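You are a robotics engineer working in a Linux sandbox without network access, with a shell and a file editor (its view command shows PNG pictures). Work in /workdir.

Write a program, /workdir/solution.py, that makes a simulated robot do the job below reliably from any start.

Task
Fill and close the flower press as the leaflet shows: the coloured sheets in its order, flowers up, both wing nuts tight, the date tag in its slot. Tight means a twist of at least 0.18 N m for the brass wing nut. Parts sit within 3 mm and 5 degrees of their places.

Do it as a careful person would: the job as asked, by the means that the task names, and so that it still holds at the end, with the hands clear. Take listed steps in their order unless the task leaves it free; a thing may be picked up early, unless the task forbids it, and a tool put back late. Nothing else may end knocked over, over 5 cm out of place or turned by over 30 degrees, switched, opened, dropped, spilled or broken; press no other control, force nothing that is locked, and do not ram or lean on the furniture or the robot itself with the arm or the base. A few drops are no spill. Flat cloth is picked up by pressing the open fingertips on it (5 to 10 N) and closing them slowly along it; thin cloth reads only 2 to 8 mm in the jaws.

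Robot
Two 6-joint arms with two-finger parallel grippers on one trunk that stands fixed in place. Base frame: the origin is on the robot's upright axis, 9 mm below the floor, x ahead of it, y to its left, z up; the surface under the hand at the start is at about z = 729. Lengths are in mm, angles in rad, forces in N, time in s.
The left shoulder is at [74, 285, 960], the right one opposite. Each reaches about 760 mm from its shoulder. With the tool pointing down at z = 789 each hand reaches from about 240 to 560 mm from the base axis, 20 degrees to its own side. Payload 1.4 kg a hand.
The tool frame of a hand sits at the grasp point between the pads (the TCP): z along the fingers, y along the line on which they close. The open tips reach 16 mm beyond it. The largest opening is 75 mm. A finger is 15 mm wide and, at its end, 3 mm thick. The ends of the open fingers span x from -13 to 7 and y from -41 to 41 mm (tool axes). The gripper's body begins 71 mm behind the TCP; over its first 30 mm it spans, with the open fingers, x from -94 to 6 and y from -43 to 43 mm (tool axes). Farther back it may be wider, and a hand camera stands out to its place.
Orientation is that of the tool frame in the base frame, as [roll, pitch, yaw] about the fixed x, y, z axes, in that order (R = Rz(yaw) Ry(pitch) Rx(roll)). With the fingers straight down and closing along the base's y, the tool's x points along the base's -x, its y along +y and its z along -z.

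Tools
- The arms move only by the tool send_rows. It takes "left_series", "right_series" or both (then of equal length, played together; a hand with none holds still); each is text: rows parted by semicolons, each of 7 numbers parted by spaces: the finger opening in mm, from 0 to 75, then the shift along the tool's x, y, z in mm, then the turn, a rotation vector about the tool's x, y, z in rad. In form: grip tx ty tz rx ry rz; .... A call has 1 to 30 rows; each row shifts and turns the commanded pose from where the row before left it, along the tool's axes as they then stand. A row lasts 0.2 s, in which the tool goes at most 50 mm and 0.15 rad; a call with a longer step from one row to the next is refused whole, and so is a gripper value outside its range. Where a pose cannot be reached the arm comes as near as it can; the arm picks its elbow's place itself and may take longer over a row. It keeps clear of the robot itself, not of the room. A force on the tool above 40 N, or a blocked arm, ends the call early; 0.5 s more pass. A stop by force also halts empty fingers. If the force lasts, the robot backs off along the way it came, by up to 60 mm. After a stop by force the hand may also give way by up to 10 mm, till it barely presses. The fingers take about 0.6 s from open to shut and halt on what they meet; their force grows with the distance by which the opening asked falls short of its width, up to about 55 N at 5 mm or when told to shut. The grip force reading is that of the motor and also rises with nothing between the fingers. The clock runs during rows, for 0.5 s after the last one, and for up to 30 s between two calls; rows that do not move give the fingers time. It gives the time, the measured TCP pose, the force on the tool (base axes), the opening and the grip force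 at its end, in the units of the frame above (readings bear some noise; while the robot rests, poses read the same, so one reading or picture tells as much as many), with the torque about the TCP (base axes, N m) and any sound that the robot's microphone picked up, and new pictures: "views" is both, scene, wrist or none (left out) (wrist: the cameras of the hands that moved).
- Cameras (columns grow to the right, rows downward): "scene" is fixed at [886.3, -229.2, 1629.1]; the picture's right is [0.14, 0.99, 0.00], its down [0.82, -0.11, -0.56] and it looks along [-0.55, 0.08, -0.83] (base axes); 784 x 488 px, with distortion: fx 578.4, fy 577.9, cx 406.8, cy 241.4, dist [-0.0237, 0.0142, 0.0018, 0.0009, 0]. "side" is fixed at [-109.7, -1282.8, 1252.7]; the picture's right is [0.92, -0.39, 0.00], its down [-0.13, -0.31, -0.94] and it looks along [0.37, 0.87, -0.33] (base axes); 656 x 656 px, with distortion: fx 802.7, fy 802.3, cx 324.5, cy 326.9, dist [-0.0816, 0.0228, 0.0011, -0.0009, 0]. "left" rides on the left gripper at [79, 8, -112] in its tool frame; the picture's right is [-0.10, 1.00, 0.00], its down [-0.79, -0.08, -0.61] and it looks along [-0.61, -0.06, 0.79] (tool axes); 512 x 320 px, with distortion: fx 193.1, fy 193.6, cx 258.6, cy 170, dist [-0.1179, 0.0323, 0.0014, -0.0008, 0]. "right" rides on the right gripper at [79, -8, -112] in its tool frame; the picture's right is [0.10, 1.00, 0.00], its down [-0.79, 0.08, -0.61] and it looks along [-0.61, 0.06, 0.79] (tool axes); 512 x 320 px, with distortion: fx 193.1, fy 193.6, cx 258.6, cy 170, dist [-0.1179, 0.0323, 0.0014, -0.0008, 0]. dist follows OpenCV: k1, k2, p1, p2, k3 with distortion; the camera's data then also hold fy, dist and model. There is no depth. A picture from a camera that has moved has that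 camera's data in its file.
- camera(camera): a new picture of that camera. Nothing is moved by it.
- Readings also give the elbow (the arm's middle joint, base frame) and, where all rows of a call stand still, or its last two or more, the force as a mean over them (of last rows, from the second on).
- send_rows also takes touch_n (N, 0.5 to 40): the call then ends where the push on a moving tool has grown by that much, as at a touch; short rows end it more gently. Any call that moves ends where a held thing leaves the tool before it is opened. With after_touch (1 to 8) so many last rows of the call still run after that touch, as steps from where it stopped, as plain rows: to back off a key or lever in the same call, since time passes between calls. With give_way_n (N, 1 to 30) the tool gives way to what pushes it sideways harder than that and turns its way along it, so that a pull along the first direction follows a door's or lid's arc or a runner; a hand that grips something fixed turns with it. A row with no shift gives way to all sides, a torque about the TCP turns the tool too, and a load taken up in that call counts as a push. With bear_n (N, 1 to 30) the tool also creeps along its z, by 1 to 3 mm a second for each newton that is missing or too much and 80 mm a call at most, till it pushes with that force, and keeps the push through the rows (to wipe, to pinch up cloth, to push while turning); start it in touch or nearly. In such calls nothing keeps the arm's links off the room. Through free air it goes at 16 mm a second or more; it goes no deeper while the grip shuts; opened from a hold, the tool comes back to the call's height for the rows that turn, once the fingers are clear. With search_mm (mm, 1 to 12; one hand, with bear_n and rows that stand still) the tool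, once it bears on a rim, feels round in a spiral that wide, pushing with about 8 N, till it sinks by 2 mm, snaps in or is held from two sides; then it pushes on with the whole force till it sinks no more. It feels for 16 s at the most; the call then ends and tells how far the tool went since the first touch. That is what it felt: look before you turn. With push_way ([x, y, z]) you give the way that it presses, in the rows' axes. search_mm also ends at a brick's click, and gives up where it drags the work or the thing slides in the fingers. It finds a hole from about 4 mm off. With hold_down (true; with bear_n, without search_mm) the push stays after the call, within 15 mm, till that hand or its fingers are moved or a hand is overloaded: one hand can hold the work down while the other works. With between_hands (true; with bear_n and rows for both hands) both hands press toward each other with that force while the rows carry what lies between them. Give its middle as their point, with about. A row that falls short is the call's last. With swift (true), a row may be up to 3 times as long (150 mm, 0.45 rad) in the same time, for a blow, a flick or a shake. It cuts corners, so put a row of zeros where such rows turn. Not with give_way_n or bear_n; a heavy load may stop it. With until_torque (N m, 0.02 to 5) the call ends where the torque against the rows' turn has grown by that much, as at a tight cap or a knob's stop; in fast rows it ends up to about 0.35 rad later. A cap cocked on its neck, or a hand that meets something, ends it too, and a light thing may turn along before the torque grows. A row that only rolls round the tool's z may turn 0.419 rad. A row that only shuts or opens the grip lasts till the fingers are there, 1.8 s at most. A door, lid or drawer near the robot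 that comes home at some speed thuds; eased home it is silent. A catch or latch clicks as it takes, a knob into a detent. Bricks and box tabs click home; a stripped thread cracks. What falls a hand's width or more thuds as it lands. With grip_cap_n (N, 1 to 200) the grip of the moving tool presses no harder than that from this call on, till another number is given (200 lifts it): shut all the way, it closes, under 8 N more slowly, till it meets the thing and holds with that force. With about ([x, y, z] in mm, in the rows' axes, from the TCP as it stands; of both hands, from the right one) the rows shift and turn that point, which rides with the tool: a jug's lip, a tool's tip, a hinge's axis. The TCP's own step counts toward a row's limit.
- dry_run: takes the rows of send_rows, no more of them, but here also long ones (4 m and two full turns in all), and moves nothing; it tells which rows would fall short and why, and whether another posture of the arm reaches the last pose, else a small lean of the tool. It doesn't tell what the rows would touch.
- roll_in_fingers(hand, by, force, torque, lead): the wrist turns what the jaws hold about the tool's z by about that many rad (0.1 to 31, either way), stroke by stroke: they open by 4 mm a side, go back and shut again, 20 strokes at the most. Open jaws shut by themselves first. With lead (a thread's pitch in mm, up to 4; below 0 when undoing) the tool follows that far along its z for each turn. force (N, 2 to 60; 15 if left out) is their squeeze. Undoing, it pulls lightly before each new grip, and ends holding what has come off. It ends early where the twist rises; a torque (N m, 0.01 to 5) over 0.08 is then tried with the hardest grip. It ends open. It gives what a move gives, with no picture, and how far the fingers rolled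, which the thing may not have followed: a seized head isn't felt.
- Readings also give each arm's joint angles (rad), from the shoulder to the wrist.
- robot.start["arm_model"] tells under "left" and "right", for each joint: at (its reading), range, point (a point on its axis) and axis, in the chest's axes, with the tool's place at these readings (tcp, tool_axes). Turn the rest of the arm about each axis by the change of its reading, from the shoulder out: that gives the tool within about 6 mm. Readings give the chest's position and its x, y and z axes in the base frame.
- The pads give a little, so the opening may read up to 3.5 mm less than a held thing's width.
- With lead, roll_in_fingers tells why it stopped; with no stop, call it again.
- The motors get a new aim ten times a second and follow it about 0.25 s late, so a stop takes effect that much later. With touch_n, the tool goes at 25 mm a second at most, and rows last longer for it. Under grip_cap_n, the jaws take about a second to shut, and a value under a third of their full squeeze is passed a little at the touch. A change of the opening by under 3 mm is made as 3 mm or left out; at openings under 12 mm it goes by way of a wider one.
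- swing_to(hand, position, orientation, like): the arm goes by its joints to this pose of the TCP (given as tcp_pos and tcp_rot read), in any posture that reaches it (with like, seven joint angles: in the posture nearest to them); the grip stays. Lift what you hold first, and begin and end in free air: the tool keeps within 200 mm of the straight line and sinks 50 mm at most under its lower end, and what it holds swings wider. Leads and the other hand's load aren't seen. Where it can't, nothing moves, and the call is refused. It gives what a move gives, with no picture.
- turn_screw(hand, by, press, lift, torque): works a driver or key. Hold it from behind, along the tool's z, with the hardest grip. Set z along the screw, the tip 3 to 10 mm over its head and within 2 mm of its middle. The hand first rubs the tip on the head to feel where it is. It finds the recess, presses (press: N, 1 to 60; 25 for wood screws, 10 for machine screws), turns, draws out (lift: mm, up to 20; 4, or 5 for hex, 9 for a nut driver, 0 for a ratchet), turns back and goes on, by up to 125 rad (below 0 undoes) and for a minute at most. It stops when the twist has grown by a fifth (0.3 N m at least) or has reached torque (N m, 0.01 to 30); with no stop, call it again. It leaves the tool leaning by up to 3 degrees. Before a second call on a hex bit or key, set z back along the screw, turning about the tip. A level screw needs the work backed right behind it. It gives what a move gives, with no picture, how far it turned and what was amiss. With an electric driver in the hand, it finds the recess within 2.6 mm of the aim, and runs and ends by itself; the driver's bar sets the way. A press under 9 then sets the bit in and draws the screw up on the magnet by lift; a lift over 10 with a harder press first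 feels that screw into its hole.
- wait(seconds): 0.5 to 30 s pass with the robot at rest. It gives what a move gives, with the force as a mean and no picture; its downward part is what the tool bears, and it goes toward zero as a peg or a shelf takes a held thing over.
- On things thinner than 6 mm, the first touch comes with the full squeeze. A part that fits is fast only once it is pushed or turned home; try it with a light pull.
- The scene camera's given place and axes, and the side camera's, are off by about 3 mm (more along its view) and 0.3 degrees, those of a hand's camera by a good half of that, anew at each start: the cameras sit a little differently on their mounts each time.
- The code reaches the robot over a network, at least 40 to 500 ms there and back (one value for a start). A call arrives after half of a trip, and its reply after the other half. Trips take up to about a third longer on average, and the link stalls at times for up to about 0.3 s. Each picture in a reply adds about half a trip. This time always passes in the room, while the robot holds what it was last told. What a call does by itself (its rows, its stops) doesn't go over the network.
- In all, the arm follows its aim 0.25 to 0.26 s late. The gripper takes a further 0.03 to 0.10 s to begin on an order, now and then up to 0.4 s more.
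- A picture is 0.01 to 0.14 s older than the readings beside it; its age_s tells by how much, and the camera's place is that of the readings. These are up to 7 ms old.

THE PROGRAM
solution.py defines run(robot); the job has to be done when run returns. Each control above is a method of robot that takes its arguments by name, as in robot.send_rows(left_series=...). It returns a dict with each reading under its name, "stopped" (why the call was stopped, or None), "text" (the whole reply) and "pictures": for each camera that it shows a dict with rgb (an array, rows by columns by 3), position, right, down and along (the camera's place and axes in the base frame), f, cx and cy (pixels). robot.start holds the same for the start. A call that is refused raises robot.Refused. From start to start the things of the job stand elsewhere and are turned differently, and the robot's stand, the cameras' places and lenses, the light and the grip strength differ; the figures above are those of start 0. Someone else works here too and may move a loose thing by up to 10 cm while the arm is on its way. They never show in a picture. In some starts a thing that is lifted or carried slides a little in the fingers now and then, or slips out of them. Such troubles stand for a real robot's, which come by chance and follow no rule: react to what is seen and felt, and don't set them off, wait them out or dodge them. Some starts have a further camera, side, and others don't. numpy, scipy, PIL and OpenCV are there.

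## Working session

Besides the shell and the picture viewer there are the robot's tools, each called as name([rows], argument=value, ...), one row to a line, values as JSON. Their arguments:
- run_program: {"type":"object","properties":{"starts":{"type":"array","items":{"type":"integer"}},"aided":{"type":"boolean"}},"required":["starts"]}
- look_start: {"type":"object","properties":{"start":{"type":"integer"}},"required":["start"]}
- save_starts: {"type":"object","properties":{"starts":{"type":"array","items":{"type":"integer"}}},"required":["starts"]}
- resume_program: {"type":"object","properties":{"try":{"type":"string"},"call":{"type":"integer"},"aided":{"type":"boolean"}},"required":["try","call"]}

Start 0 reads:
t: 0.0
left_tcp_pos: [272.9, 25.1, 992.4]
left_tcp_rot: [-3.138, 0.006, 3.131]
left_contact_force: [-0.3, 0.3, 0.1]
left_torque: [-0.01, 0.03, -0.02]
left_opening: 75.0
left_grasp_force: 0.2
left_joint angles: [0.82, 0.407, 0.0, 1.283, 1.445, 1.573, 0.81]
left_elbow: [145.0, 209.1, 1202.1]
right_tcp_pos: [300.2, -257.0, 956.3]
right_tcp_rot: [3.133, 0.003, -3.135]
right_contact_force: [-0.2, -0.3, 0.0]
right_torque: [-0.03, 0.0, 0.01]
right_opening: 75.0
right_grasp_force: 0.0
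right_joint angles: [0.147, 0.058, 0.0, 1.861, 1.218, 1.562, 0.141]
right_elbow: [95.1, -295.0, 1224.0]
chest position: [-0.0, 0.0, 959.9]
chest axes: [[1.0, -0.0002, 0.0], [0.0002, 1.0, 0.0], [0.0, 0.0, 1.0]]
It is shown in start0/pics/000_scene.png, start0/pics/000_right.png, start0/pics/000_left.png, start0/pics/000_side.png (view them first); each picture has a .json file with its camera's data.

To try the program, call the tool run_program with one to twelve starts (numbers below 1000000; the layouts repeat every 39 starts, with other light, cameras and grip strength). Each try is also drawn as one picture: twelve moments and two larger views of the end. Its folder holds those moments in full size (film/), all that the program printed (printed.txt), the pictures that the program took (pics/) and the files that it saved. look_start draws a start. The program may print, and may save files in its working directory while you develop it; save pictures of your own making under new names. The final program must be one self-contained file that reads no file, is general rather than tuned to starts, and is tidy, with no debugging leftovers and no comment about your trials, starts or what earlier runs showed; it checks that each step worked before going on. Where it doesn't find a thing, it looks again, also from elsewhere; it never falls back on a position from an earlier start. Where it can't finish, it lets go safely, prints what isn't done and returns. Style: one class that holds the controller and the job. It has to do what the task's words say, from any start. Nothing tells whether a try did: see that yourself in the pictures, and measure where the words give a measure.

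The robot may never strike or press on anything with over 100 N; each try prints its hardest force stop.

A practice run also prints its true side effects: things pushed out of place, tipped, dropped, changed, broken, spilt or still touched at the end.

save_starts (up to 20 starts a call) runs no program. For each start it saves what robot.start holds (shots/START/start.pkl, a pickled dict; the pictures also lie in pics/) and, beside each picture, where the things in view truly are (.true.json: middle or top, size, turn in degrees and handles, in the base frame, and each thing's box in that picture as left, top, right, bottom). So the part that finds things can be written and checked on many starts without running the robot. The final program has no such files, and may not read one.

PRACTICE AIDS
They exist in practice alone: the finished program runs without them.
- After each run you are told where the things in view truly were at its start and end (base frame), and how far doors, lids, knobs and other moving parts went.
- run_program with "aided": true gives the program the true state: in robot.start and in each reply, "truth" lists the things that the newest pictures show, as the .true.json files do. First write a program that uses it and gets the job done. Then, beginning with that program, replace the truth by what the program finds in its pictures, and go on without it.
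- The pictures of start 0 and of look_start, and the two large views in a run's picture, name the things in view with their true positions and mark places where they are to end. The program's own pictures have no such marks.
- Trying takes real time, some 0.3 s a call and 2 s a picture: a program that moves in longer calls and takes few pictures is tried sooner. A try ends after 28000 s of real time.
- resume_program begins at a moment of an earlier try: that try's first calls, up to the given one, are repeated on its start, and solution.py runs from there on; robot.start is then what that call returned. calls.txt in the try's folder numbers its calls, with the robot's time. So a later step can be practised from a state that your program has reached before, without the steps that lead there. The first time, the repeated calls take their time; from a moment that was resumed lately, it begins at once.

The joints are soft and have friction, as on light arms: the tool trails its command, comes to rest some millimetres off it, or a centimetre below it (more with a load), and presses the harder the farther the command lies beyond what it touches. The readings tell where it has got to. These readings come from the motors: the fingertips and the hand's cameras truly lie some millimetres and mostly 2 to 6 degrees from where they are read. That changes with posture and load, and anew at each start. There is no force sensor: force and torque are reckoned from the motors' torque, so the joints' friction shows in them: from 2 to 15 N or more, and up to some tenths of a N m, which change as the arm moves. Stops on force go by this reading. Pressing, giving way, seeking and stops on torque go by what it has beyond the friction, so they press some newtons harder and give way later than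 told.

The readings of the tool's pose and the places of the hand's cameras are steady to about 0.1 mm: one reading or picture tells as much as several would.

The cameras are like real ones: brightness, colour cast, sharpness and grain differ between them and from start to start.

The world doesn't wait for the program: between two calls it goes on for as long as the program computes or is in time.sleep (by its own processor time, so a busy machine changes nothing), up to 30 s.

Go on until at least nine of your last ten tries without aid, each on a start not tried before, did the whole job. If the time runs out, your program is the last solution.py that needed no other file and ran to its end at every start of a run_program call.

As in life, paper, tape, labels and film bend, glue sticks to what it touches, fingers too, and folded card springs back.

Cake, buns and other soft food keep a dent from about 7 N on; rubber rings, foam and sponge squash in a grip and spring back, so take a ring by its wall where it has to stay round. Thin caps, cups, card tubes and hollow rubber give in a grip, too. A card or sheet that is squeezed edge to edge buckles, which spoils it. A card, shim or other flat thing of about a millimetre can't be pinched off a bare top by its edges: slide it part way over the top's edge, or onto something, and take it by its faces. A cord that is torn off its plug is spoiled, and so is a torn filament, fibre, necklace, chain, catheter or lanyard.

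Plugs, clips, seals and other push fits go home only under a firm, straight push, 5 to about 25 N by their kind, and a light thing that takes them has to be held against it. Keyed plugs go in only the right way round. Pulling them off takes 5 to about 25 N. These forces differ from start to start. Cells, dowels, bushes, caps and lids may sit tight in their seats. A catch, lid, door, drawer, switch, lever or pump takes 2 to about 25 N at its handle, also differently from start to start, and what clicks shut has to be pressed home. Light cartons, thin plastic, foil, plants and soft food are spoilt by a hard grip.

```bash
cd /workdir; ls -laR . | head -50; cat start0/pics/*.json; nproc; free -g; python3 -c "import cv2, scipy, numpy; print(cv2.__version__, scipy.__version__, numpy.__version__)"
```

```text
.:
total 16
drwxr-xr-x  4 agent agent 4096 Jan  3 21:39 .
drwxr-xr-x 22 root  root  4096 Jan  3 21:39 ..
drwxr-xr-x  2 agent agent 4096 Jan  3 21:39 pics
drwxr-xr-x  3 agent agent 4096 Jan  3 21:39 start0

./pics:
total 8
drwxr-xr-x 2 agent agent 4096 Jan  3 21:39 .
drwxr-xr-x 4 agent agent 4096 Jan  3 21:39 ..

./start0:
total 12
drwxr-xr-x 3 agent agent 4096 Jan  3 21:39 .
drwxr-xr-x 4 agent agent 4096 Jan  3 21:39 ..
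drwxr-xr-x 2 agent agent 4096 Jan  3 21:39 pics

./start0/pics:
total 1588
drwxr-xr-x 2 agent agent   4096 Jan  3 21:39 .
drwxr-xr-x 3 agent agent   4096 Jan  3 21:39 ..
-rw-r--r-- 1 agent agent    276 Jan  1  1970 000_left.json
-rw-r--r-- 1 agent agent 227453 Jan  1  1970 000_left.png
-rw-r--r-- 1 agent agent    276 Jan  1  1970 000_right.json
-rw-r--r-- 1 agent agent 263632 Jan  1  1970 000_right.png
-rw-r--r-- 1 agent agent    272 Jan  1  1970 000_scene.json
-rw-r--r-- 1 agent agent 490141 Jan  1  1970 000_scene.png
-rw-r--r-- 1 agent agent    277 Jan  1  1970 000_side.json
-rw-r--r-- 1 agent agent 613857 Jan  1  1970 000_side.png
{"position": [192.2, 33.2, 1104.6], "right": [0.1079, 0.9942, -0.0039], "down": [0.7829, -0.0825, 0.6166], "along": [0.6128, -0.0696, -0.7872], "f": 193.1, "cx": 258.6, "cy": 170.0, "fy": 193.6, "dist": [-0.1179, 0.0323, 0.0014, -0.0008, 0], "model": "radial", "age_s": 0.029}{"position": [220.3, -265.8, 1067.8], "right": [-0.1036, 0.9946, 0.0084], "down": [0.7838, 0.0764, 0.6163], "along": [0.6123, 0.0705, -0.7875], "f": 193.1, "cx": 258.6, "cy": 170.0, "fy": 193.6, "dist": [-0.1179, 0.0323, 0.0014, -0.0008, 0], "model": "radial", "age_s": 0.039}{"position": [886.3, -229.2, 1629.1], "right": [0.1386, 0.9903, 0.0], "down": [0.821, -0.1149, -0.5593], "along": [-0.5539, 0.0775, -0.829], "f": 578.4, "cx": 406.8, "cy": 241.4, "fy": 577.9, "dist": [-0.0237, 0.0142, 0.0018, 0.0009, 0], "model": "radial", "age_s": 0.073}{"position": [-109.7, -1282.8, 1252.7], "right": [0.9201, -0.3916, 0.0], "down": [-0.1299, -0.3052, -0.9434], "along": [0.3695, 0.868, -0.3316], "f": 802.7, "cx": 324.5, "cy": 326.9, "fy": 802.3, "dist": [-0.0816, 0.0228, 0.0011, -0.0009, 0], "model": "radial", "age_s": 0.087}2
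               total        used        free      shared  buff/cache   available
Mem:               3           0           3           0           0           3
Swap:              0           0           0
4.12.0 1.16.1 2.3.5
```

View /workdir/start0/pics/000_scene.png

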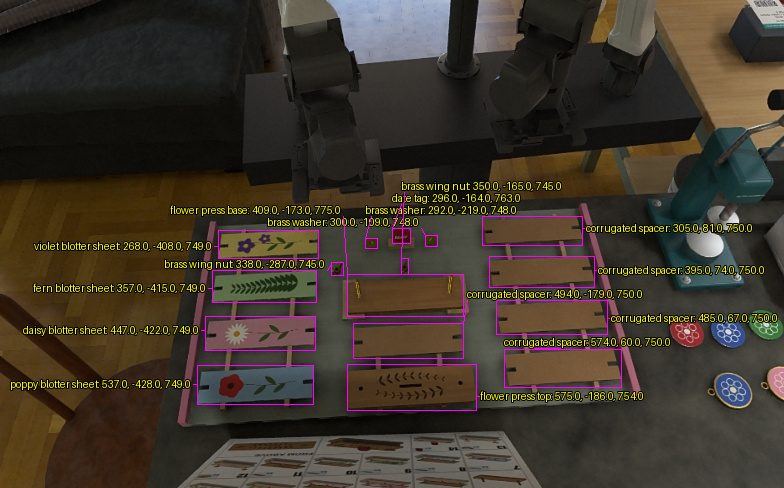

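View /workdir/start0/pics/000_right.png

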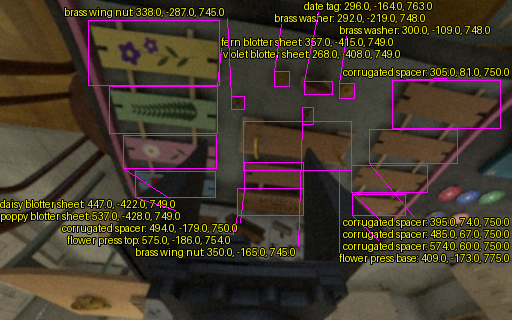

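View /workdir/start0/pics/000_left.png

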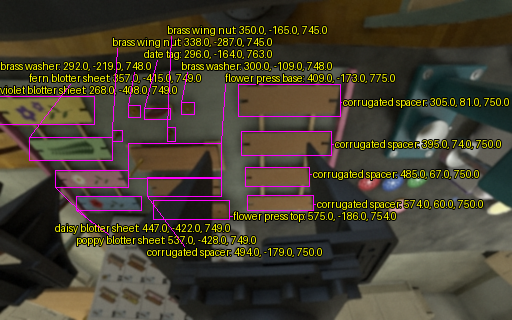

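View /workdir/start0/pics/000_side.png

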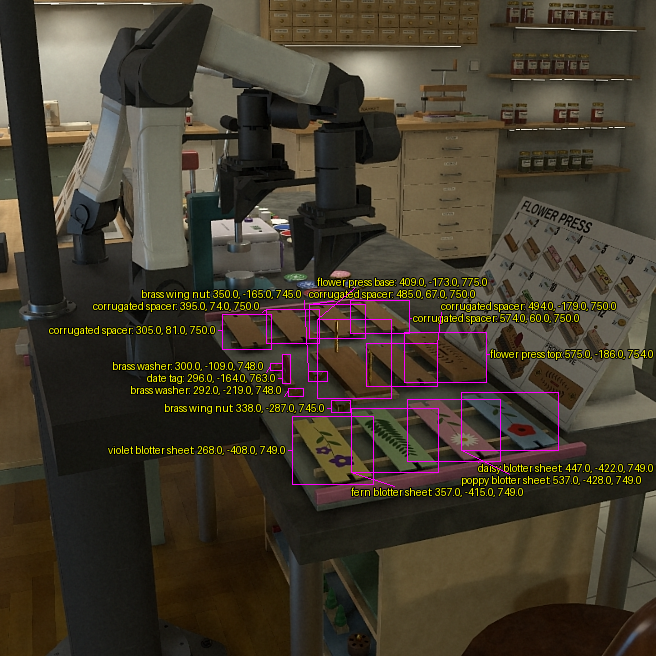

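save_starts(starts=[0,1,2,3,4,5,6,7,8,9,10,11,12,13,14,15,16,17,18,19])

```text
shots/0: start.pkl, pics/000_scene.true.json, pics/000_right.true.json, pics/000_left.true.json, pics/000_side.true.json
shots/1: start.pkl, pics/000_scene.true.json, pics/000_right.true.json, pics/000_left.true.json, pics/000_side.true.json
shots/2: start.pkl, pics/000_scene.true.json, pics/000_right.true.json, pics/000_left.true.json, pics/000_side.true.json
shots/3: start.pkl, pics/000_scene.true.json, pics/000_right.true.json, pics/000_left.true.json, pics/000_side.true.json
shots/4: start.pkl, pics/000_scene.true.json, pics/000_right.true.json, pics/000_left.true.json, pics/000_side.true.json
shots/5: start.pkl, pics/000_scene.true.json, pics/000_right.true.json, pics/000_left.true.json, pics/000_side.true.json
shots/6: start.pkl, pics/000_scene.true.json, pics/000_right.true.json, pics/000_left.true.json, pics/000_side.true.json
shots/7: start.pkl, pics/000_scene.true.json, pics/000_right.true.json, pics/000_left.true.json, pics/000_side.true.json
shots/8: start.pkl, pics/000_scene.true.json, pics/000_right.true.json, pics/000_left.true.json, pics/000_side.true.json
shots/9: start.pkl, pics/000_scene.true.json, pics/000_right.true.json, pics/000_left.true.json, pics/000_side.true.json
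shots/10: start.pkl, pics/000_scene.true.json, pics/000_right.true.json, pics/000_left.true.json, pics/000_side.true.json
shots/11: start.pkl, pics/000_scene.true.json, pics/000_right.true.json, pics/000_left.true.json, pics/000_side.true.json
shots/12: start.pkl, pics/000_scene.true.json, pics/000_right.true.json, pics/000_left.true.json, pics/000_side.true.json
shots/13: start.pkl, pics/000_scene.true.json, pics/000_right.true.json, pics/000_left.true.json, pics/000_side.true.json
shots/14: start.pkl, pics/000_scene.true.json, pics/000_right.true.json, pics/000_left.true.json, pics/000_side.true.json
shots/15: start.pkl, pics/000_scene.true.json, pics/000_right.true.json, pics/000_left.true.json, pics/000_side.true.json
shots/16: start.pkl, pics/000_scene.true.json, pics/000_right.true.json, pics/000_left.true.json, pics/000_side.true.json
shots/17: start.pkl, pics/000_scene.true.json, pics/000_right.true.json, pics/000_left.true.json, pics/000_side.true.json
shots/18: start.pkl, pics/000_scene.true.json, pics/000_right.true.json, pics/000_left.true.json, pics/000_side.true.json
shots/19: start.pkl, pics/000_scene.true.json, pics/000_right.true.json, pics/000_left.true.json, pics/000_side.true.json
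```

look_start(start=1)

```text
t: 0.0
left_tcp_pos: [343.1, 198.6, 961.4]
left_tcp_rot: [3.14, 0.007, 3.131]
left_contact_force: [-1.1, 0.1, -0.5]
left_torque: [0.0, -0.03, 0.0]
left_opening: 75.0
left_grasp_force: 0.0
left_joint angles: [0.304, 0.264, 0.0, 1.599, 1.272, 1.574, 0.293]
left_elbow: [144.9, 273.1, 1215.1]
right_tcp_pos: [272.2, -439.5, 968.5]
right_tcp_rot: [-3.136, -0.01, 3.135]
right_contact_force: [1.2, -0.3, -0.1]
right_torque: [-0.01, -0.03, -0.02]
right_opening: 75.0
right_grasp_force: 0.1
right_joint angles: [-0.494, 0.084, 0.0, 1.787, 1.279, 1.58, -0.487]
right_elbow: [97.0, -320.1, 1223.1]
chest position: [0.1, -0.0, 960.0]
chest axes: [[1.0, -0.0003, 0.0], [0.0003, 1.0, 0.0], [0.0, 0.0, 1.0]]
pictures: runs/002_start1/pics/000_scene.png, runs/002_start1/pics/000_right.png, runs/002_start1/pics/000_left.png, runs/002_start1/pics/000_side.png
```

```bash
cd /workdir; ls shots/0 shots/0/pics; cat shots/0/pics/000_scene.true.json; echo; python3 -c "
import pickle
s=pickle.load(open('shots/0/start.pkl','rb'))
for k,v in s.items():
    if k=='pictures':
        for c,p in v.items(): print(c,{a:(b if a!='rgb' else b.shape) for a,b in p.items()})
    else: print(k,':',v)
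"
```

```text
shots/0:
pics
start.pkl

shots/0/pics:
000_left.json
000_left.png
000_left.true.json
000_right.json
000_right.png
000_right.true.json
000_scene.json
000_scene.png
000_scene.true.json
000_side.json
000_side.png
000_side.true.json
{"time_s": 0.0, "things": [{"name": "corrugated spacer", "centre": [305.0, 81.0, 750.0], "size": [180.0, 52.0, 4.0], "yaw": -94.0, "tilt": 0, "foot_top_z": [748.0, 752.0], "box": [482, 216, 582, 245]}, {"name": "daisy blotter sheet", "centre": [447.0, -422.0, 749.0], "size": [180.0, 52.0, 2.0], "yaw": -94.0, "tilt": 0, "foot_top_z": [748.0, 750.0], "box": [205, 316, 315, 350]}, {"name": "corrugated spacer", "centre": [395.0, 74.0, 750.0], "size": [180.0, 52.0, 4.0], "yaw": -94.0, "tilt": 0, "foot_top_z": [748.0, 752.0], "box": [489, 256, 594, 287]}, {"name": "violet blotter sheet", "centre": [268.0, -408.0, 749.0], "size": [180.0, 52.0, 2.0], "yaw": -94.0, "tilt": 0, "foot_top_z": [748.0, 750.0], "box": [218, 230, 318, 258]}, {"name": "corrugated spacer", "centre": [485.0, 67.0, 750.0], "size": [180.0, 52.0, 4.0], "yaw": -94.0, "tilt": 0, "foot_top_z": [748.0, 752.0], "box": [496, 300, 607, 334]}, {"name": "poppy blotter sheet", "centre": [537.0, -428.0, 749.0], "size": [180.0, 52.0, 2.0], "yaw": -94.0, "tilt": 0, "foot_top_z": [748.0, 750.0], "box": [197, 365, 313, 404]}, {"name": "corrugated spacer", "centre": [574.0, 60.0, 750.0], "size": [180.0, 52.0, 4.0], "yaw": -94.0, "tilt": 0, "foot_top_z": [748.0, 752.0], "box": [504, 349, 621, 387]}, {"name": "fern blotter sheet", "centre": [357.0, -415.0, 749.0], "size": [180.0, 52.0, 2.0], "yaw": -94.0, "tilt": 0, "foot_top_z": [748.0, 750.0], "box": [212, 270, 316, 302]}, {"name": "corrugated spacer", "centre": [494.0, -179.0, 750.0], "size": [180.0, 52.0, 4.0], "yaw": -94.0, "tilt":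 0, "foot_top_z": [748.0, 752.0], "box": [353, 323, 463, 358]}, {"name": "flower press top", "centre": [575.0, -186.0, 754.0], "size": [200.0, 60.0, 12.0], "yaw": -94.0, "tilt": 0, "foot_top_z": [748.0, 760.0], "box": [347, 364, 476, 410]}, {"name": "brass washer", "centre": [300.0, -109.0, 748.0], "size": [22.0, 22.0, 3.0], "yaw": -94.0, "tilt": 0, "foot_top_z": [747.0, 750.0], "box": [425, 235, 437, 246]}, {"name": "brass washer", "centre": [292.0, -219.0, 748.0], "size": [22.0, 22.0, 3.0], "yaw": -94.0, "tilt": 0, "foot_top_z": [747.0, 750.0], "box": [365, 238, 377, 248]}, {"name": "date tag", "centre": [296.0, -164.0, 763.0], "size": [34.0, 4.0, 50.0], "yaw": -94.0, "tilt": 0, "foot_top_z": [738.0, 788.0], "box": [392, 228, 410, 243]}, {"name": "brass wing nut", "centre": [338.0, -287.0, 745.0], "size": [31.0, 13.0, 15.0], "yaw": -44.0, "tilt": 0, "foot_top_z": [738.0, 753.0], "box": [331, 262, 343, 275]}, {"name": "brass wing nut", "centre": [350.0, -165.0, 745.0], "size": [31.0, 13.0, 15.0], "yaw": -20.0, "tilt": 0, "foot_top_z": [738.0, 753.0], "box": [401, 258, 408, 274]}, {"name": "flower press base", "centre": [409.0, -173.0, 775.0], "size": [200.0, 60.0, 74.0], "yaw": -94.0, "tilt": 0, "foot_top_z": [738.0, 812.0], "box": [347, 274, 463, 316]}]}
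stopped : None
text : t: 0.0
left_tcp_pos: [272.9, 25.1, 992.4]
left_tcp_rot: [-3.138, 0.006, 3.131]
left_contact_force: [-0.3, 0.3, 0.1]
left_torque: [-0.01, 0.03, -0.02]
left_opening: 75.0
left_grasp_force: 0.2
left_joint angles: [0.82, 0.407, 0.0, 1.283, 1.445, 1.573, 0.81]
left_elbow: [145.0, 209.1, 1202.1]
right_tcp_pos: [300.2, -257.0, 956.3]
right_tcp_rot: [3.133, 0.003, -3.135]
right_contact_force: [-0.2, -0.3, 0.0]
right_torque: [-0.03, 0.0, 0.01]
right_opening: 75.0
right_grasp_force: 0.0
right_joint angles: [0.147, 0.058, 0.0, 1.861, 1.218, 1.562, 0.141]
right_elbow: [95.1, -295.0, 1224.0]
chest position: [-0.0, 0.0, 959.9]
chest axes: [[1.0, -0.0002, 0.0], [0.0002, 1.0, 0.0], [0.0, 0.0, 1.0]]
t : 0.0
left_tcp_pos : [272.9, 25.1, 992.4]
left_tcp_rot : [-3.138, 0.006, 3.131]
left_contact_force : [-0.3, 0.3, 0.1]
left_torque : [-0.01, 0.03, -0.02]
left_opening : 75.0
left_grasp_force : 0.2
left_joint angles : [0.82, 0.407, 0.0, 1.283, 1.445, 1.573, 0.81]
left_elbow : [145.0, 209.1, 1202.1]
right_tcp_pos : [300.2, -257.0, 956.3]
right_tcp_rot : [3.133, 0.003, -3.135]
right_contact_force : [-0.2, -0.3, 0.0]
right_torque : [-0.03, 0.0, 0.01]
right_opening : 75.0
right_grasp_force : 0.0
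right_joint angles : [0.147, 0.058, 0.0, 1.861, 1.218, 1.562, 0.141]
right_elbow : [95.1, -295.0, 1224.0]
chest position : [-0.0, 0.0, 959.9]
chest axes : [[1.0, -0.0002, 0.0], [0.0002, 1.0, 0.0], [0.0, 0.0, 1.0]]
scene {'position': array([ 886.3, -229.2, 1629.1]), 'right': array([0.1386, 0.9903, 0.    ]), 'down': array([ 0.821 , -0.1149, -0.5593]), 'along': array([-0.5539,  0.0775, -0.829 ]), 'f': 578.4, 'cx': 406.8, 'cy': 241.4, 'fy': 577.9, 'dist': array([-0.0237,  0.0142,  0.0018,  0.0009,  0.    ]), 'model': 'radial', 'age_s': 0.073, 'rgb': (488, 784, 3)}
right {'position': array([ 220.3, -265.8, 1067.8]), 'right': array([-0.1036,  0.9946,  0.0084]), 'down': array([0.7838, 0.0764, 0.6163]), 'along': array([ 0.6123,  0.0705, -0.7875]), 'f': 193.1, 'cx': 258.6, 'cy': 170.0, 'fy': 193.6, 'dist': array([-0.1179,  0.0323,  0.0014, -0.0008,  0.    ]), 'model': 'radial', 'age_s': 0.039, 'rgb': (320, 512, 3)}
left {'position': array([ 192.2,   33.2, 1104.6]), 'right': array([ 0.1079,  0.9942, -0.0039]), 'down': array([ 0.7829, -0.0825,  0.6166]), 'along': array([ 0.6128, -0.0696, -0.7872]), 'f': 193.1, 'cx': 258.6, 'cy': 170.0, 'fy': 193.6, 'dist': array([-0.1179,  0.0323,  0.0014, -0.0008,  0.    ]), 'model': 'radial', 'age_s': 0.029, 'rgb': (320, 512, 3)}
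side {'position': array([ -109.7, -1282.8,  1252.7]), 'right': array([ 0.9201, -0.3916,  0.    ]), 'down': array([-0.1299, -0.3052, -0.9434]), 'along': array([ 0.3695,  0.868 , -0.3316]), 'f': 802.7, 'cx': 324.5, 'cy': 326.9, 'fy': 802.3, 'dist': array([-0.0816,  0.0228,  0.0011, -0.0009,  0.    ]), 'model': 'radial', 'age_s': 0.087, 'rgb': (656, 656, 3)}
arm_model : {'left': {'at': [0.8203, 0.40736, 0.0, 1.28264, 1.44513, 1.57202, 0.81036], 'range': [[-2.58309, 3.01942], [-1.53589, 2.05949], [0.0, 0.0], [0.03491, 3.05433], [-1.53589, 1.53589], [0.03491, 3.10669], [-2.05949, 2.05949]], 'point': [[60.0, 300.0, -40.9], [73.6, 285.4, 0.0], [73.6, 285.4, 0.0], [144.9, 208.9, 242.4], [315.7, 25.7, 272.9], [343.0, -3.5, 199.1], [316.2, 25.3, 163.6]], 'axis': [[0.0, 0.0, -1.0], [0.7314, 0.682, 0.0], [0.0, 0.0, 0.0], [0.7314, 0.682, 0.0], [0.7314, 0.682, 0.0], [0.682, -0.7314, 0.0066], [-0.0053, 0.004, 1.0]], 'slides': [False, False, False, False, False, False, False], 'tcp': [272.9, 25.2, 32.3], 'tool_axes': [[-0.9999, 0.0099, -0.0054], [0.01, 0.9999, -0.004], [0.0053, -0.004, -1.0]]}, 'right': {'at': [0.14696, 0.05794, 0.0, 1.86017, 1.21789, 1.5619, 0.14067], 'range': [[-2.58309, 3.01942], [-1.53589, 2.05949], [0.0, 0.0], [0.03491, 3.05433], [-1.53589, 1.53589], [0.03491, 3.10669], [-2.05949, 2.05949]], 'point': [[60.0, -300.0, -40.9], [79.8, -297.0, 0.0], [79.8, -297.0, 0.0], [94.9, -294.8, 263.6], [343.0, -258.1, 236.6], [382.5, -252.2, 162.8], [343.6, -257.7, 127.3]], 'axis': [[0.0, 0.0, 1.0], [-0.1465, 0.9892, 0.0], [0.0, 0.0, 0.0], [-0.1465, 0.9892, 0.0], [-0.1465, 0.9892, 0.0], [-0.9892, -0.1465, -0.0056], [0.0043, 0.0096, -0.9999]], 'slides': [False, False, False, False, False, False, False], 'tcp': [300.1, -256.7, -3.9], 'tool_axes': [[-1.0, -0.0063, -0.0043], [-0.0063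, 0.9999, 0.0096], [0.0043, 0.0096, -0.9999]]}}
```

save_starts(starts=[20,21,22,23,24,25,26,27,28,29,30,31,32,33,34,35,36,37,38,39])

```text
shots/20: start.pkl, pics/000_scene.true.json, pics/000_right.true.json, pics/000_left.true.json, pics/000_side.true.json
shots/21: start.pkl, pics/000_scene.true.json, pics/000_right.true.json, pics/000_left.true.json, pics/000_side.true.json
shots/22: start.pkl, pics/000_scene.true.json, pics/000_right.true.json, pics/000_left.true.json, pics/000_side.true.json
shots/23: start.pkl, pics/000_scene.true.json, pics/000_right.true.json, pics/000_left.true.json, pics/000_side.true.json
shots/24: start.pkl, pics/000_scene.true.json, pics/000_right.true.json, pics/000_left.true.json, pics/000_side.true.json
shots/25: start.pkl, pics/000_scene.true.json, pics/000_right.true.json, pics/000_left.true.json, pics/000_side.true.json
shots/26: start.pkl, pics/000_scene.true.json, pics/000_right.true.json, pics/000_left.true.json, pics/000_side.true.json
shots/27: start.pkl, pics/000_scene.true.json, pics/000_right.true.json, pics/000_left.true.json, pics/000_side.true.json
shots/28: start.pkl, pics/000_scene.true.json, pics/000_right.true.json, pics/000_left.true.json, pics/000_side.true.json
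shots/29: start.pkl, pics/000_scene.true.json, pics/000_right.true.json, pics/000_left.true.json, pics/000_side.true.json
shots/30: start.pkl, pics/000_scene.true.json, pics/000_right.true.json, pics/000_left.true.json, pics/000_side.true.json
shots/31: start.pkl, pics/000_scene.true.json, pics/000_right.true.json, pics/000_left.true.json, pics/000_side.true.json
shots/32: start.pkl, pics/000_scene.true.json, pics/000_right.true.json, pics/000_left.true.json, pics/000_side.true.json
shots/33: start.pkl, pics/000_scene.true.json, pics/000_right.true.json, pics/000_left.true.json, pics/000_side.true.json
shots/34: start.pkl, pics/000_scene.true.json, pics/000_right.true.json, pics/000_left.true.json, pics/000_side.true.json
shots/35: start.pkl, pics/000_scene.true.json, pics/000_right.true.json, pics/000_left.true.json, pics/000_side.true.json
shots/36: start.pkl, pics/000_scene.true.json, pics/000_right.true.json, pics/000_left.true.json, pics/000_side.true.json
shots/37: start.pkl, pics/000_scene.true.json, pics/000_right.true.json, pics/000_left.true.json, pics/000_side.true.json
shots/38: start.pkl, pics/000_scene.true.json, pics/000_right.true.json, pics/000_left.true.json, pics/000_side.true.json
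shots/39: start.pkl, pics/000_scene.true.json, pics/000_right.true.json, pics/000_left.true.json, pics/000_side.true.json
```

View /workdir/runs/002_start1/pics/000_scene.png

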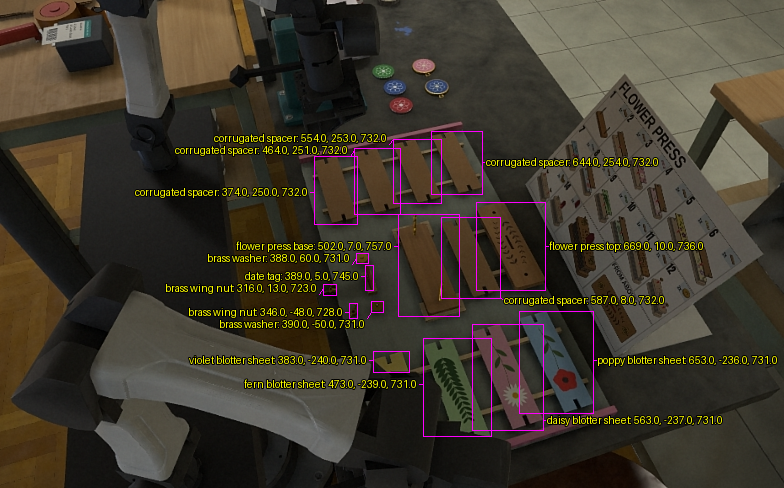

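View /workdir/runs/002_start1/pics/000_side.png

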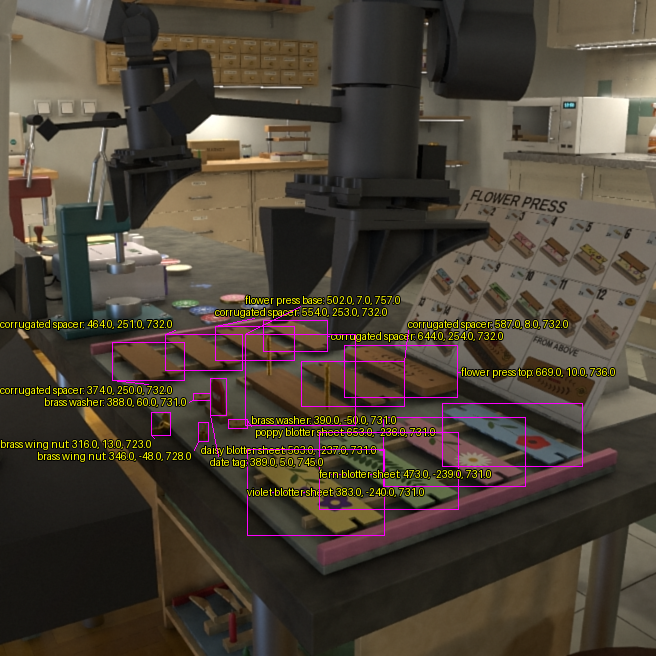

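```bash
cd /workdir; mkdir -p dev v; cat > dev/survey.py <<'E'
import json,glob,pickle,numpy as np
def truth(s):
    T={}
    for f in glob.glob(f'/workdir/shots/{s}/pics/*.true.json'):
        for t in json.load(open(f))['things']:
            T[(t['name'],tuple(t['centre']))]=t
    return list(T.values())
if __name__=='__main__':
  for s in range(40):
    T=truth(s); st=pickle.load(open(f'shots/{s}/start.pkl','rb'))
    b=[t for t in T if t['name']=='flower press base'][0]
    c=np.array(b['centre']); a=np.radians(b['yaw']+90)
    R=np.array([[np.cos(a),np.sin(a)],[-np.sin(a),np.cos(a)]])
    print(s,'base',c,b['yaw'],b['foot_top_z'],'n',len(T),'scene',st['pictures']['scene']['position'],st['pictures']['scene']['f'],st['pictures']['scene']['rgb'].shape,'side' in st['pictures'] and st['pictures']['side']['position'])
    o=[]
    for t in sorted(T,key=lambda t:t['name']):
        p=R@(np.array(t['centre'])-c)[:2]
        o.append(f"{t['name'].replace('brass ','').replace('flower press ','')[:4]}({p[0]:.0f},{p[1]:.0f},{t['foot_top_z'][0]-b['foot_top_z'][0]:.0f};{t['yaw']-b['yaw']:.0f}{'' if not t['tilt'] else ' T%d'%t['tilt']})")
    print('   ',' '.join(o))
E
python3 dev/survey.py
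```

```text
0 base [ 409. -173.  775.] -94.0 [738.0, 812.0] n 16 scene [ 886.3 -229.2 1629.1] 578.4 (488, 784, 3) [ -109.7 -1282.8  1252.7]
    wash(-113,56,9;0) wash(-114,-54,9;0) wing(-63,-119,0;50) wing(-59,4,0;74) corr(-121,246,10;0) corr(-31,245,10;0) corr(59,245,10;0) corr(148,244,10;0) corr(85,-0,10;0) dais(55,-246,10;0) date(-113,1,0;0) fern(-35,-245,10;0) base(0,0,0;0) top(167,-1,10;0) popp(145,-245,10;0) viol(-124,-244,10;0)
1 base [502.   7. 757.] -89.0 [720.0, 795.0] n 16 scene [ 289.1 -582.  1642.4] 584.4 (488, 784, 3) [  35.6 -857.  1086.4]
    wash(-113,55,9;0) wash(-113,-55,9;0) wing(-186,9,-14;92 T50) wing(-157,-52,0;-34) corr(-124,245,10;0) corr(-34,245,10;0) corr(56,245,10;0) corr(146,244,10;0) corr(85,-0,10;0) dais(57,-245,10;0) date(-113,-0,0;0) fern(-33,-245,10;0) base(0,0,0;0) top(167,0,10;0) popp(147,-246,10;0) viol(-123,-245,10;0)
2 base [513. -53. 761.] -89.0 [724.0, 799.0] n 16 scene [ 176.3 -685.4 1452.6] 517.0 (488, 784, 3) [  -15.3 -1171.7  1104.9]
    wash(-112,56,9;0) wash(-113,-54,9;0) wing(-76,15,0;94) wing(-174,75,0;78) corr(-122,245,10;0) corr(-32,246,10;0) corr(58,245,10;0) corr(148,244,10;0) corr(85,-0,10;0) dais(57,-245,10;0) date(-113,1,0;0) fern(-33,-244,10;0) base(0,0,0;0) top(167,-1,10;0) popp(147,-246,10;0) viol(-123,-245,10;0)
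3 base [398. -24. 776.] -85.0 [739.0, 813.0] n 16 scene [ 170.9 -607.5 1564.9] 496.8 (488, 784, 3) [  -84.7 -1106.2  1342. ]
    wash(-113,55,9;0) wash(-113,-55,9;0) wing(-188,-41,-11;134 T12) wing(-67,-31,0;203) corr(-123,245,10;0) corr(-33,245,10;0) corr(57,245,10;0) corr(147,245,10;0) corr(85,1,10;0) dais(57,-245,10;0) date(-113,-0,0;0) fern(-32,-245,10;0) base(0,0,0;0) top(167,0,10;0) popp(147,-245,10;0) viol(-123,-245,10;0)
4 base [529.  16. 771.] -90.0 [734.0, 808.0] n 16 scene [ 166.2 -705.5 1330.8] 560.8 (488, 784, 3) [ -45.  1064.9 1318.6]
    wash(-113,55,9;0) wash(-113,-55,9;0) wing(-59,121,0;235) wing(-190,-139,-13;90 T21) corr(-124,245,10;0) corr(-34,245,10;0) corr(56,245,10;0) corr(146,245,10;0) corr(85,0,10;0) dais(57,-245,10;0) date(-113,0,0;0) fern(-33,-245,10;0) base(0,0,0;0) top(167,0,10;0) popp(147,-245,10;0) viol(-123,-245,10;0)
5 base [ 501. -149.  763.] -96.0 [726.0, 800.0] n 16 scene [ -183.2 -1006.   1523.5] 654.0 (488, 784, 3) [ 306.5  693.1 1155.5]
    wash(-112,55,9;0) wash(-112,-56,9;0) wing(-76,-26,0;183) wing(-156,-45,0;-71) corr(-124,244,10;0) corr(-34,245,10;0) corr(57,245,10;0) corr(146,246,10;0) corr(85,-0,10;0) dais(59,-245,10;0) date(-113,-1,0;0) fern(-31,-246,10;0) base(0,0,0;0) top(168,1,10;0) popp(148,-244,10;0) viol(-121,-246,10;0)
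6 base [407. -22. 762.] -84.0 [725.0, 799.0] n 16 scene [ 104.9 -628.5 1525.9] 510.2 (488, 784, 3) [ 611.4 -819.8 1221.1]
    wash(-113,55,9;0) wash(-114,-54,9;0) wing(-202,167,-9;-94) wing(-175,80,0;42) corr(-122,245,10;0) corr(-32,245,10;0) corr(58,244,10;0) corr(148,244,10;0) corr(84,-1,10;0) dais(55,-246,10;0) date(-114,-0,0;0) fern(-35,-245,10;0) base(0,0,0;0) top(167,-1,10;0) popp(145,-247,10;0) viol(-125,-244,10;0)
7 base [430. -94. 756.] -85.0 [719.0, 794.0] n 16 scene [ 109.5 -714.8 1479.1] 580.5 (488, 784, 3) [  289.5 -1304.3  1158.1]
    wash(-113,56,9;0) wash(-114,-53,9;0) wing(-176,-72,0;-90) wing(-61,60,0;78) corr(-121,246,10;0) corr(-32,246,10;0) corr(59,245,10;0) corr(149,244,10;0) corr(84,-0,10;0) dais(55,-245,10;0) date(-113,1,0;0) fern(-35,-244,10;0) base(0,0,0;0) top(167,-1,10;0) popp(145,-246,10;0) viol(-125,-244,10;0)
8 base [421. -51. 761.] -86.0 [724.0, 798.0] n 16 scene [ 188.1 -801.8 1337.4] 568.1 (488, 784, 3) [ -274.  -1495.4  1324.1]
    wash(-112,55,9;0) wash(-113,-54,9;0) wing(43,132,0;88) wing(-193,-71,-13;138 T119) corr(-122,245,10;0) corr(-32,245,10;0) corr(58,246,10;0) corr(147,245,10;0) corr(85,0,10;0) dais(57,-245,10;0) date(-112,1,0;0) fern(-33,-244,10;0) base(0,0,0;0) top(167,0,10;0) popp(147,-245,10;0) viol(-123,-245,10;0)
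9 base [421. -15. 770.] -93.0 [733.0, 807.0] n 16 scene [ 147.8 -725.1 1420. ] 542.7 (488, 784, 3) [  64.5  817.6 1110.4]
    wash(-113,54,9;0) wash(-112,-56,9;0) wing(-193,140,-14;176 T96) wing(-153,-94,0;262) corr(-124,244,10;0) corr(-35,245,10;0) corr(55,245,10;0) corr(145,246,10;0) corr(85,0,10;0) dais(59,-245,10;0) date(-113,-1,0;0) fern(-31,-246,10;0) base(0,0,0;0) top(167,1,10;0) popp(149,-245,10;0) viol(-121,-247,10;0)
10 base [500. -67. 757.] -90.0 [720.0, 794.0] n 16 scene [ 223.3  598.4 1436.2] 621.1 (488, 784, 3) [  -4.3 -812.7 1047.2]
    wash(-114,54,9;0) wash(-113,-56,9;0) wing(-171,181,0;177) wing(-187,-114,-9;-4) corr(-126,244,10;0) corr(-36,245,10;0) corr(54,246,10;0) corr(144,246,10;0) corr(85,1,10;0) dais(59,-244,10;0) date(-113,-1,0;0) fern(-31,-245,10;0) base(0,0,0;0) top(167,1,10;0) popp(149,-244,10;0) viol(-121,-246,10;0)
11 base [355. -55. 763.] -89.0 [726.0, 800.0] n 16 scene [ 902.7  425.5 1353.8] 535.6 (488, 784, 3) [  24.9 -864.6 1133.1]
    wash(-113,55,9;0) wash(-113,-55,9;0) wing(-61,-119,0;-1) wing(-71,118,0;109) corr(-124,245,10;0) corr(-34,245,10;0) corr(56,245,10;0) corr(146,245,10;0) corr(85,1,10;0) dais(58,-245,10;0) date(-113,-0,0;0) fern(-32,-244,10;0) base(0,0,0;0) top(167,1,10;0) popp(148,-245,10;0) viol(-122,-245,10;0)
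12 base [359.  -8. 770.] -87.0 [733.0, 807.0] n 16 scene [ 979.7  -68.6 1494.6] 529.0 (488, 784, 3) [   60.  -1182.   1212.9]
    wash(-112,55,9;0) wash(-113,-54,9;0) wing(-170,-70,0;5) wing(-162,114,0;94) corr(-122,246,10;0) corr(-32,245,10;0) corr(57,245,10;0) corr(147,246,10;0) corr(85,1,10;0) dais(57,-244,10;0) date(-113,-0,0;0) fern(-33,-245,10;0) base(0,0,0;0) top(167,0,10;0) popp(147,-245,10;0) viol(-123,-245,10;0)
13 base [515. -21. 766.] -86.0 [729.0, 803.0] n 16 scene [ 308.8 -580.9 1666. ] 550.5 (488, 784, 3) [ 128.8 -901.9 1133.2]
    wash(-112,56,9;0) wash(-113,-54,9;0) wing(-173,-52,0;244) wing(-176,45,0;240) corr(-122,246,10;0) corr(-32,246,10;0) corr(58,246,10;0) corr(148,245,10;0) corr(85,0,10;0) dais(56,-245,10;0) date(-113,1,0;0) fern(-33,-244,10;0) base(0,0,0;0) top(167,-1,10;0) popp(146,-245,10;0) viol(-123,-244,10;0)
14 base [371.  53. 762.] -88.0 [725.0, 799.0] n 16 scene [1053.6   94.2 1406.4] 602.5 (488, 784, 3) [  171.1 -1153.4  1135. ]
    wash(-113,55,9;0) wash(-113,-55,9;0) wing(-56,121,0;-10) wing(-87,1,0;202) corr(-124,245,10;0) corr(-33,245,10;0) corr(57,245,10;0) corr(147,246,10;0) corr(85,0,10;0) dais(58,-244,10;0) date(-113,-0,0;0) fern(-33,-245,10;0) base(0,0,0;0) top(167,0,10;0) popp(148,-244,10;0) viol(-123,-245,10;0)
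15 base [403. -69. 764.] -86.0 [727.0, 802.0] n 16 scene [ 954.5  325.5 1422.4] 592.2 (488, 784, 3) [ -123.3 -1199.5  1140.3]
    wash(-114,54,9;0) wash(-113,-55,9;0) wing(-67,-76,0;-44) wing(54,-119,0;-4) corr(-124,244,10;0) corr(-34,245,10;0) corr(55,245,10;0) corr(145,245,10;0) corr(84,0,10;0) dais(58,-245,10;0) date(-113,-1,0;0) fern(-32,-245,10;0) base(0,0,0;0) top(166,0,10;0) popp(147,-245,10;0) viol(-122,-246,10;0)
16 base [479.  59. 763.] -83.0 [726.0, 800.0] n 16 scene [1103.   230.2 1450.1] 586.0 (488, 784, 3) [   2.8 -726.3 1083.4]
    wash(-113,55,9;0) wash(-113,-55,9;0) wing(-52,-55,0;-7) wing(-161,109,0;83) corr(-123,246,10;0) corr(-33,245,10;0) corr(57,245,10;0) corr(147,245,10;0) corr(85,-0,10;0) dais(57,-245,10;0) date(-113,1,0;0) fern(-33,-245,10;0) base(0,0,0;0) top(167,-0,10;0) popp(146,-245,10;0) viol(-124,-245,10;0)
17 base [374.  33. 759.] -85.0 [722.0, 796.0] n 16 scene [ 227.5 -680.9 1455.7] 525.2 (488, 784, 3) [ 895.  -618.3 1105.6]
    wash(-114,54,9;0) wash(-112,-56,9;0) wing(-171,56,0;131) wing(-134,101,0;192) corr(-124,244,10;0) corr(-35,245,10;0) corr(56,245,10;0) corr(145,246,10;0) corr(85,1,10;0) dais(59,-245,10;0) date(-113,-1,0;0) fern(-31,-245,10;0) base(0,0,0;0) top(167,1,10;0) popp(149,-244,10;0) viol(-121,-246,10;0)
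18 base [462. -41. 758.] -83.0 [721.0, 795.0] n 16 scene [  152.5 -1076.   1533.7] 654.0 (488, 784, 3) [ 882.7 -714.6 1249.1]
    wash(-112,55,9;0) wash(-113,-55,9;0) wing(-72,60,0;128) wing(-170,48,0;-87) corr(-122,246,10;0) corr(-32,245,10;0) corr(57,245,10;0) corr(148,245,10;0) corr(86,-0,10;0) dais(57,-245,10;0) date(-113,-0,0;0) fern(-33,-245,10;0) base(0,0,0;0) top(167,-0,10;0) popp(147,-245,10;0) viol(-123,-245,10;0)
19 base [ 474. -128.  760.] -89.0 [723.0, 797.0] n 16 scene [1118.7 -221.  1446.4] 593.4 (488, 784, 3) [ 142.1 -967.2 1144.5]
    wash(-113,55,9;0) wash(-113,-55,9;0) wing(-71,-24,0;-13) wing(-196,-135,-9;229) corr(-125,245,10;0) corr(-35,246,10;0) corr(55,246,10;0) corr(145,247,10;0) corr(85,1,10;0) dais(58,-244,10;0) date(-113,-0,0;0) fern(-32,-244,10;0) base(0,0,0;0) top(167,1,10;0) popp(148,-244,10;0) viol(-122,-245,10;0)
20 base [451. -74. 766.] -91.0 [729.0, 803.0] n 16 scene [  85.7 -773.5 1377.2] 620.9 (488, 784, 3) [ 838.8 -825.3 1080.4]
    wash(-113,55,9;0) wash(-113,-55,9;0) wing(-171,38,0;17) wing(-52,122,0;17) corr(-124,245,10;0) corr(-34,245,10;0) corr(56,246,10;0) corr(146,246,10;0) corr(85,0,10;0) dais(58,-244,10;0) date(-113,0,0;0) fern(-32,-245,10;0) base(0,0,0;0) top(167,1,10;0) popp(148,-243,10;0) viol(-122,-245,10;0)Traceback (most recent call last):
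  File "/workdir/dev/survey.py", line 11, in <module>
    b=[t for t in T if t['name']=='flower press base'][0]
      ~~~~~~~~~~~~~~~~~~~~~~~~~~~~~~~~~~~~~~~~~~~~~~~~^^^
IndexError: list index out of range
```

```bash
cd /workdir; mkdir -p v; python3 -c "
import cv2,numpy as np
ims=[cv2.resize(cv2.imread(f'shots/{s}/pics/000_scene.png'),None,fx=.62,fy=.62,interpolation=cv2.INTER_AREA) for s in range(16)]
cv2.imwrite('v/m.png',np.vstack([np.hstack(ims[i*4:i*4+4]) for i in range(4)]))
"
```

```text
(no output)
```

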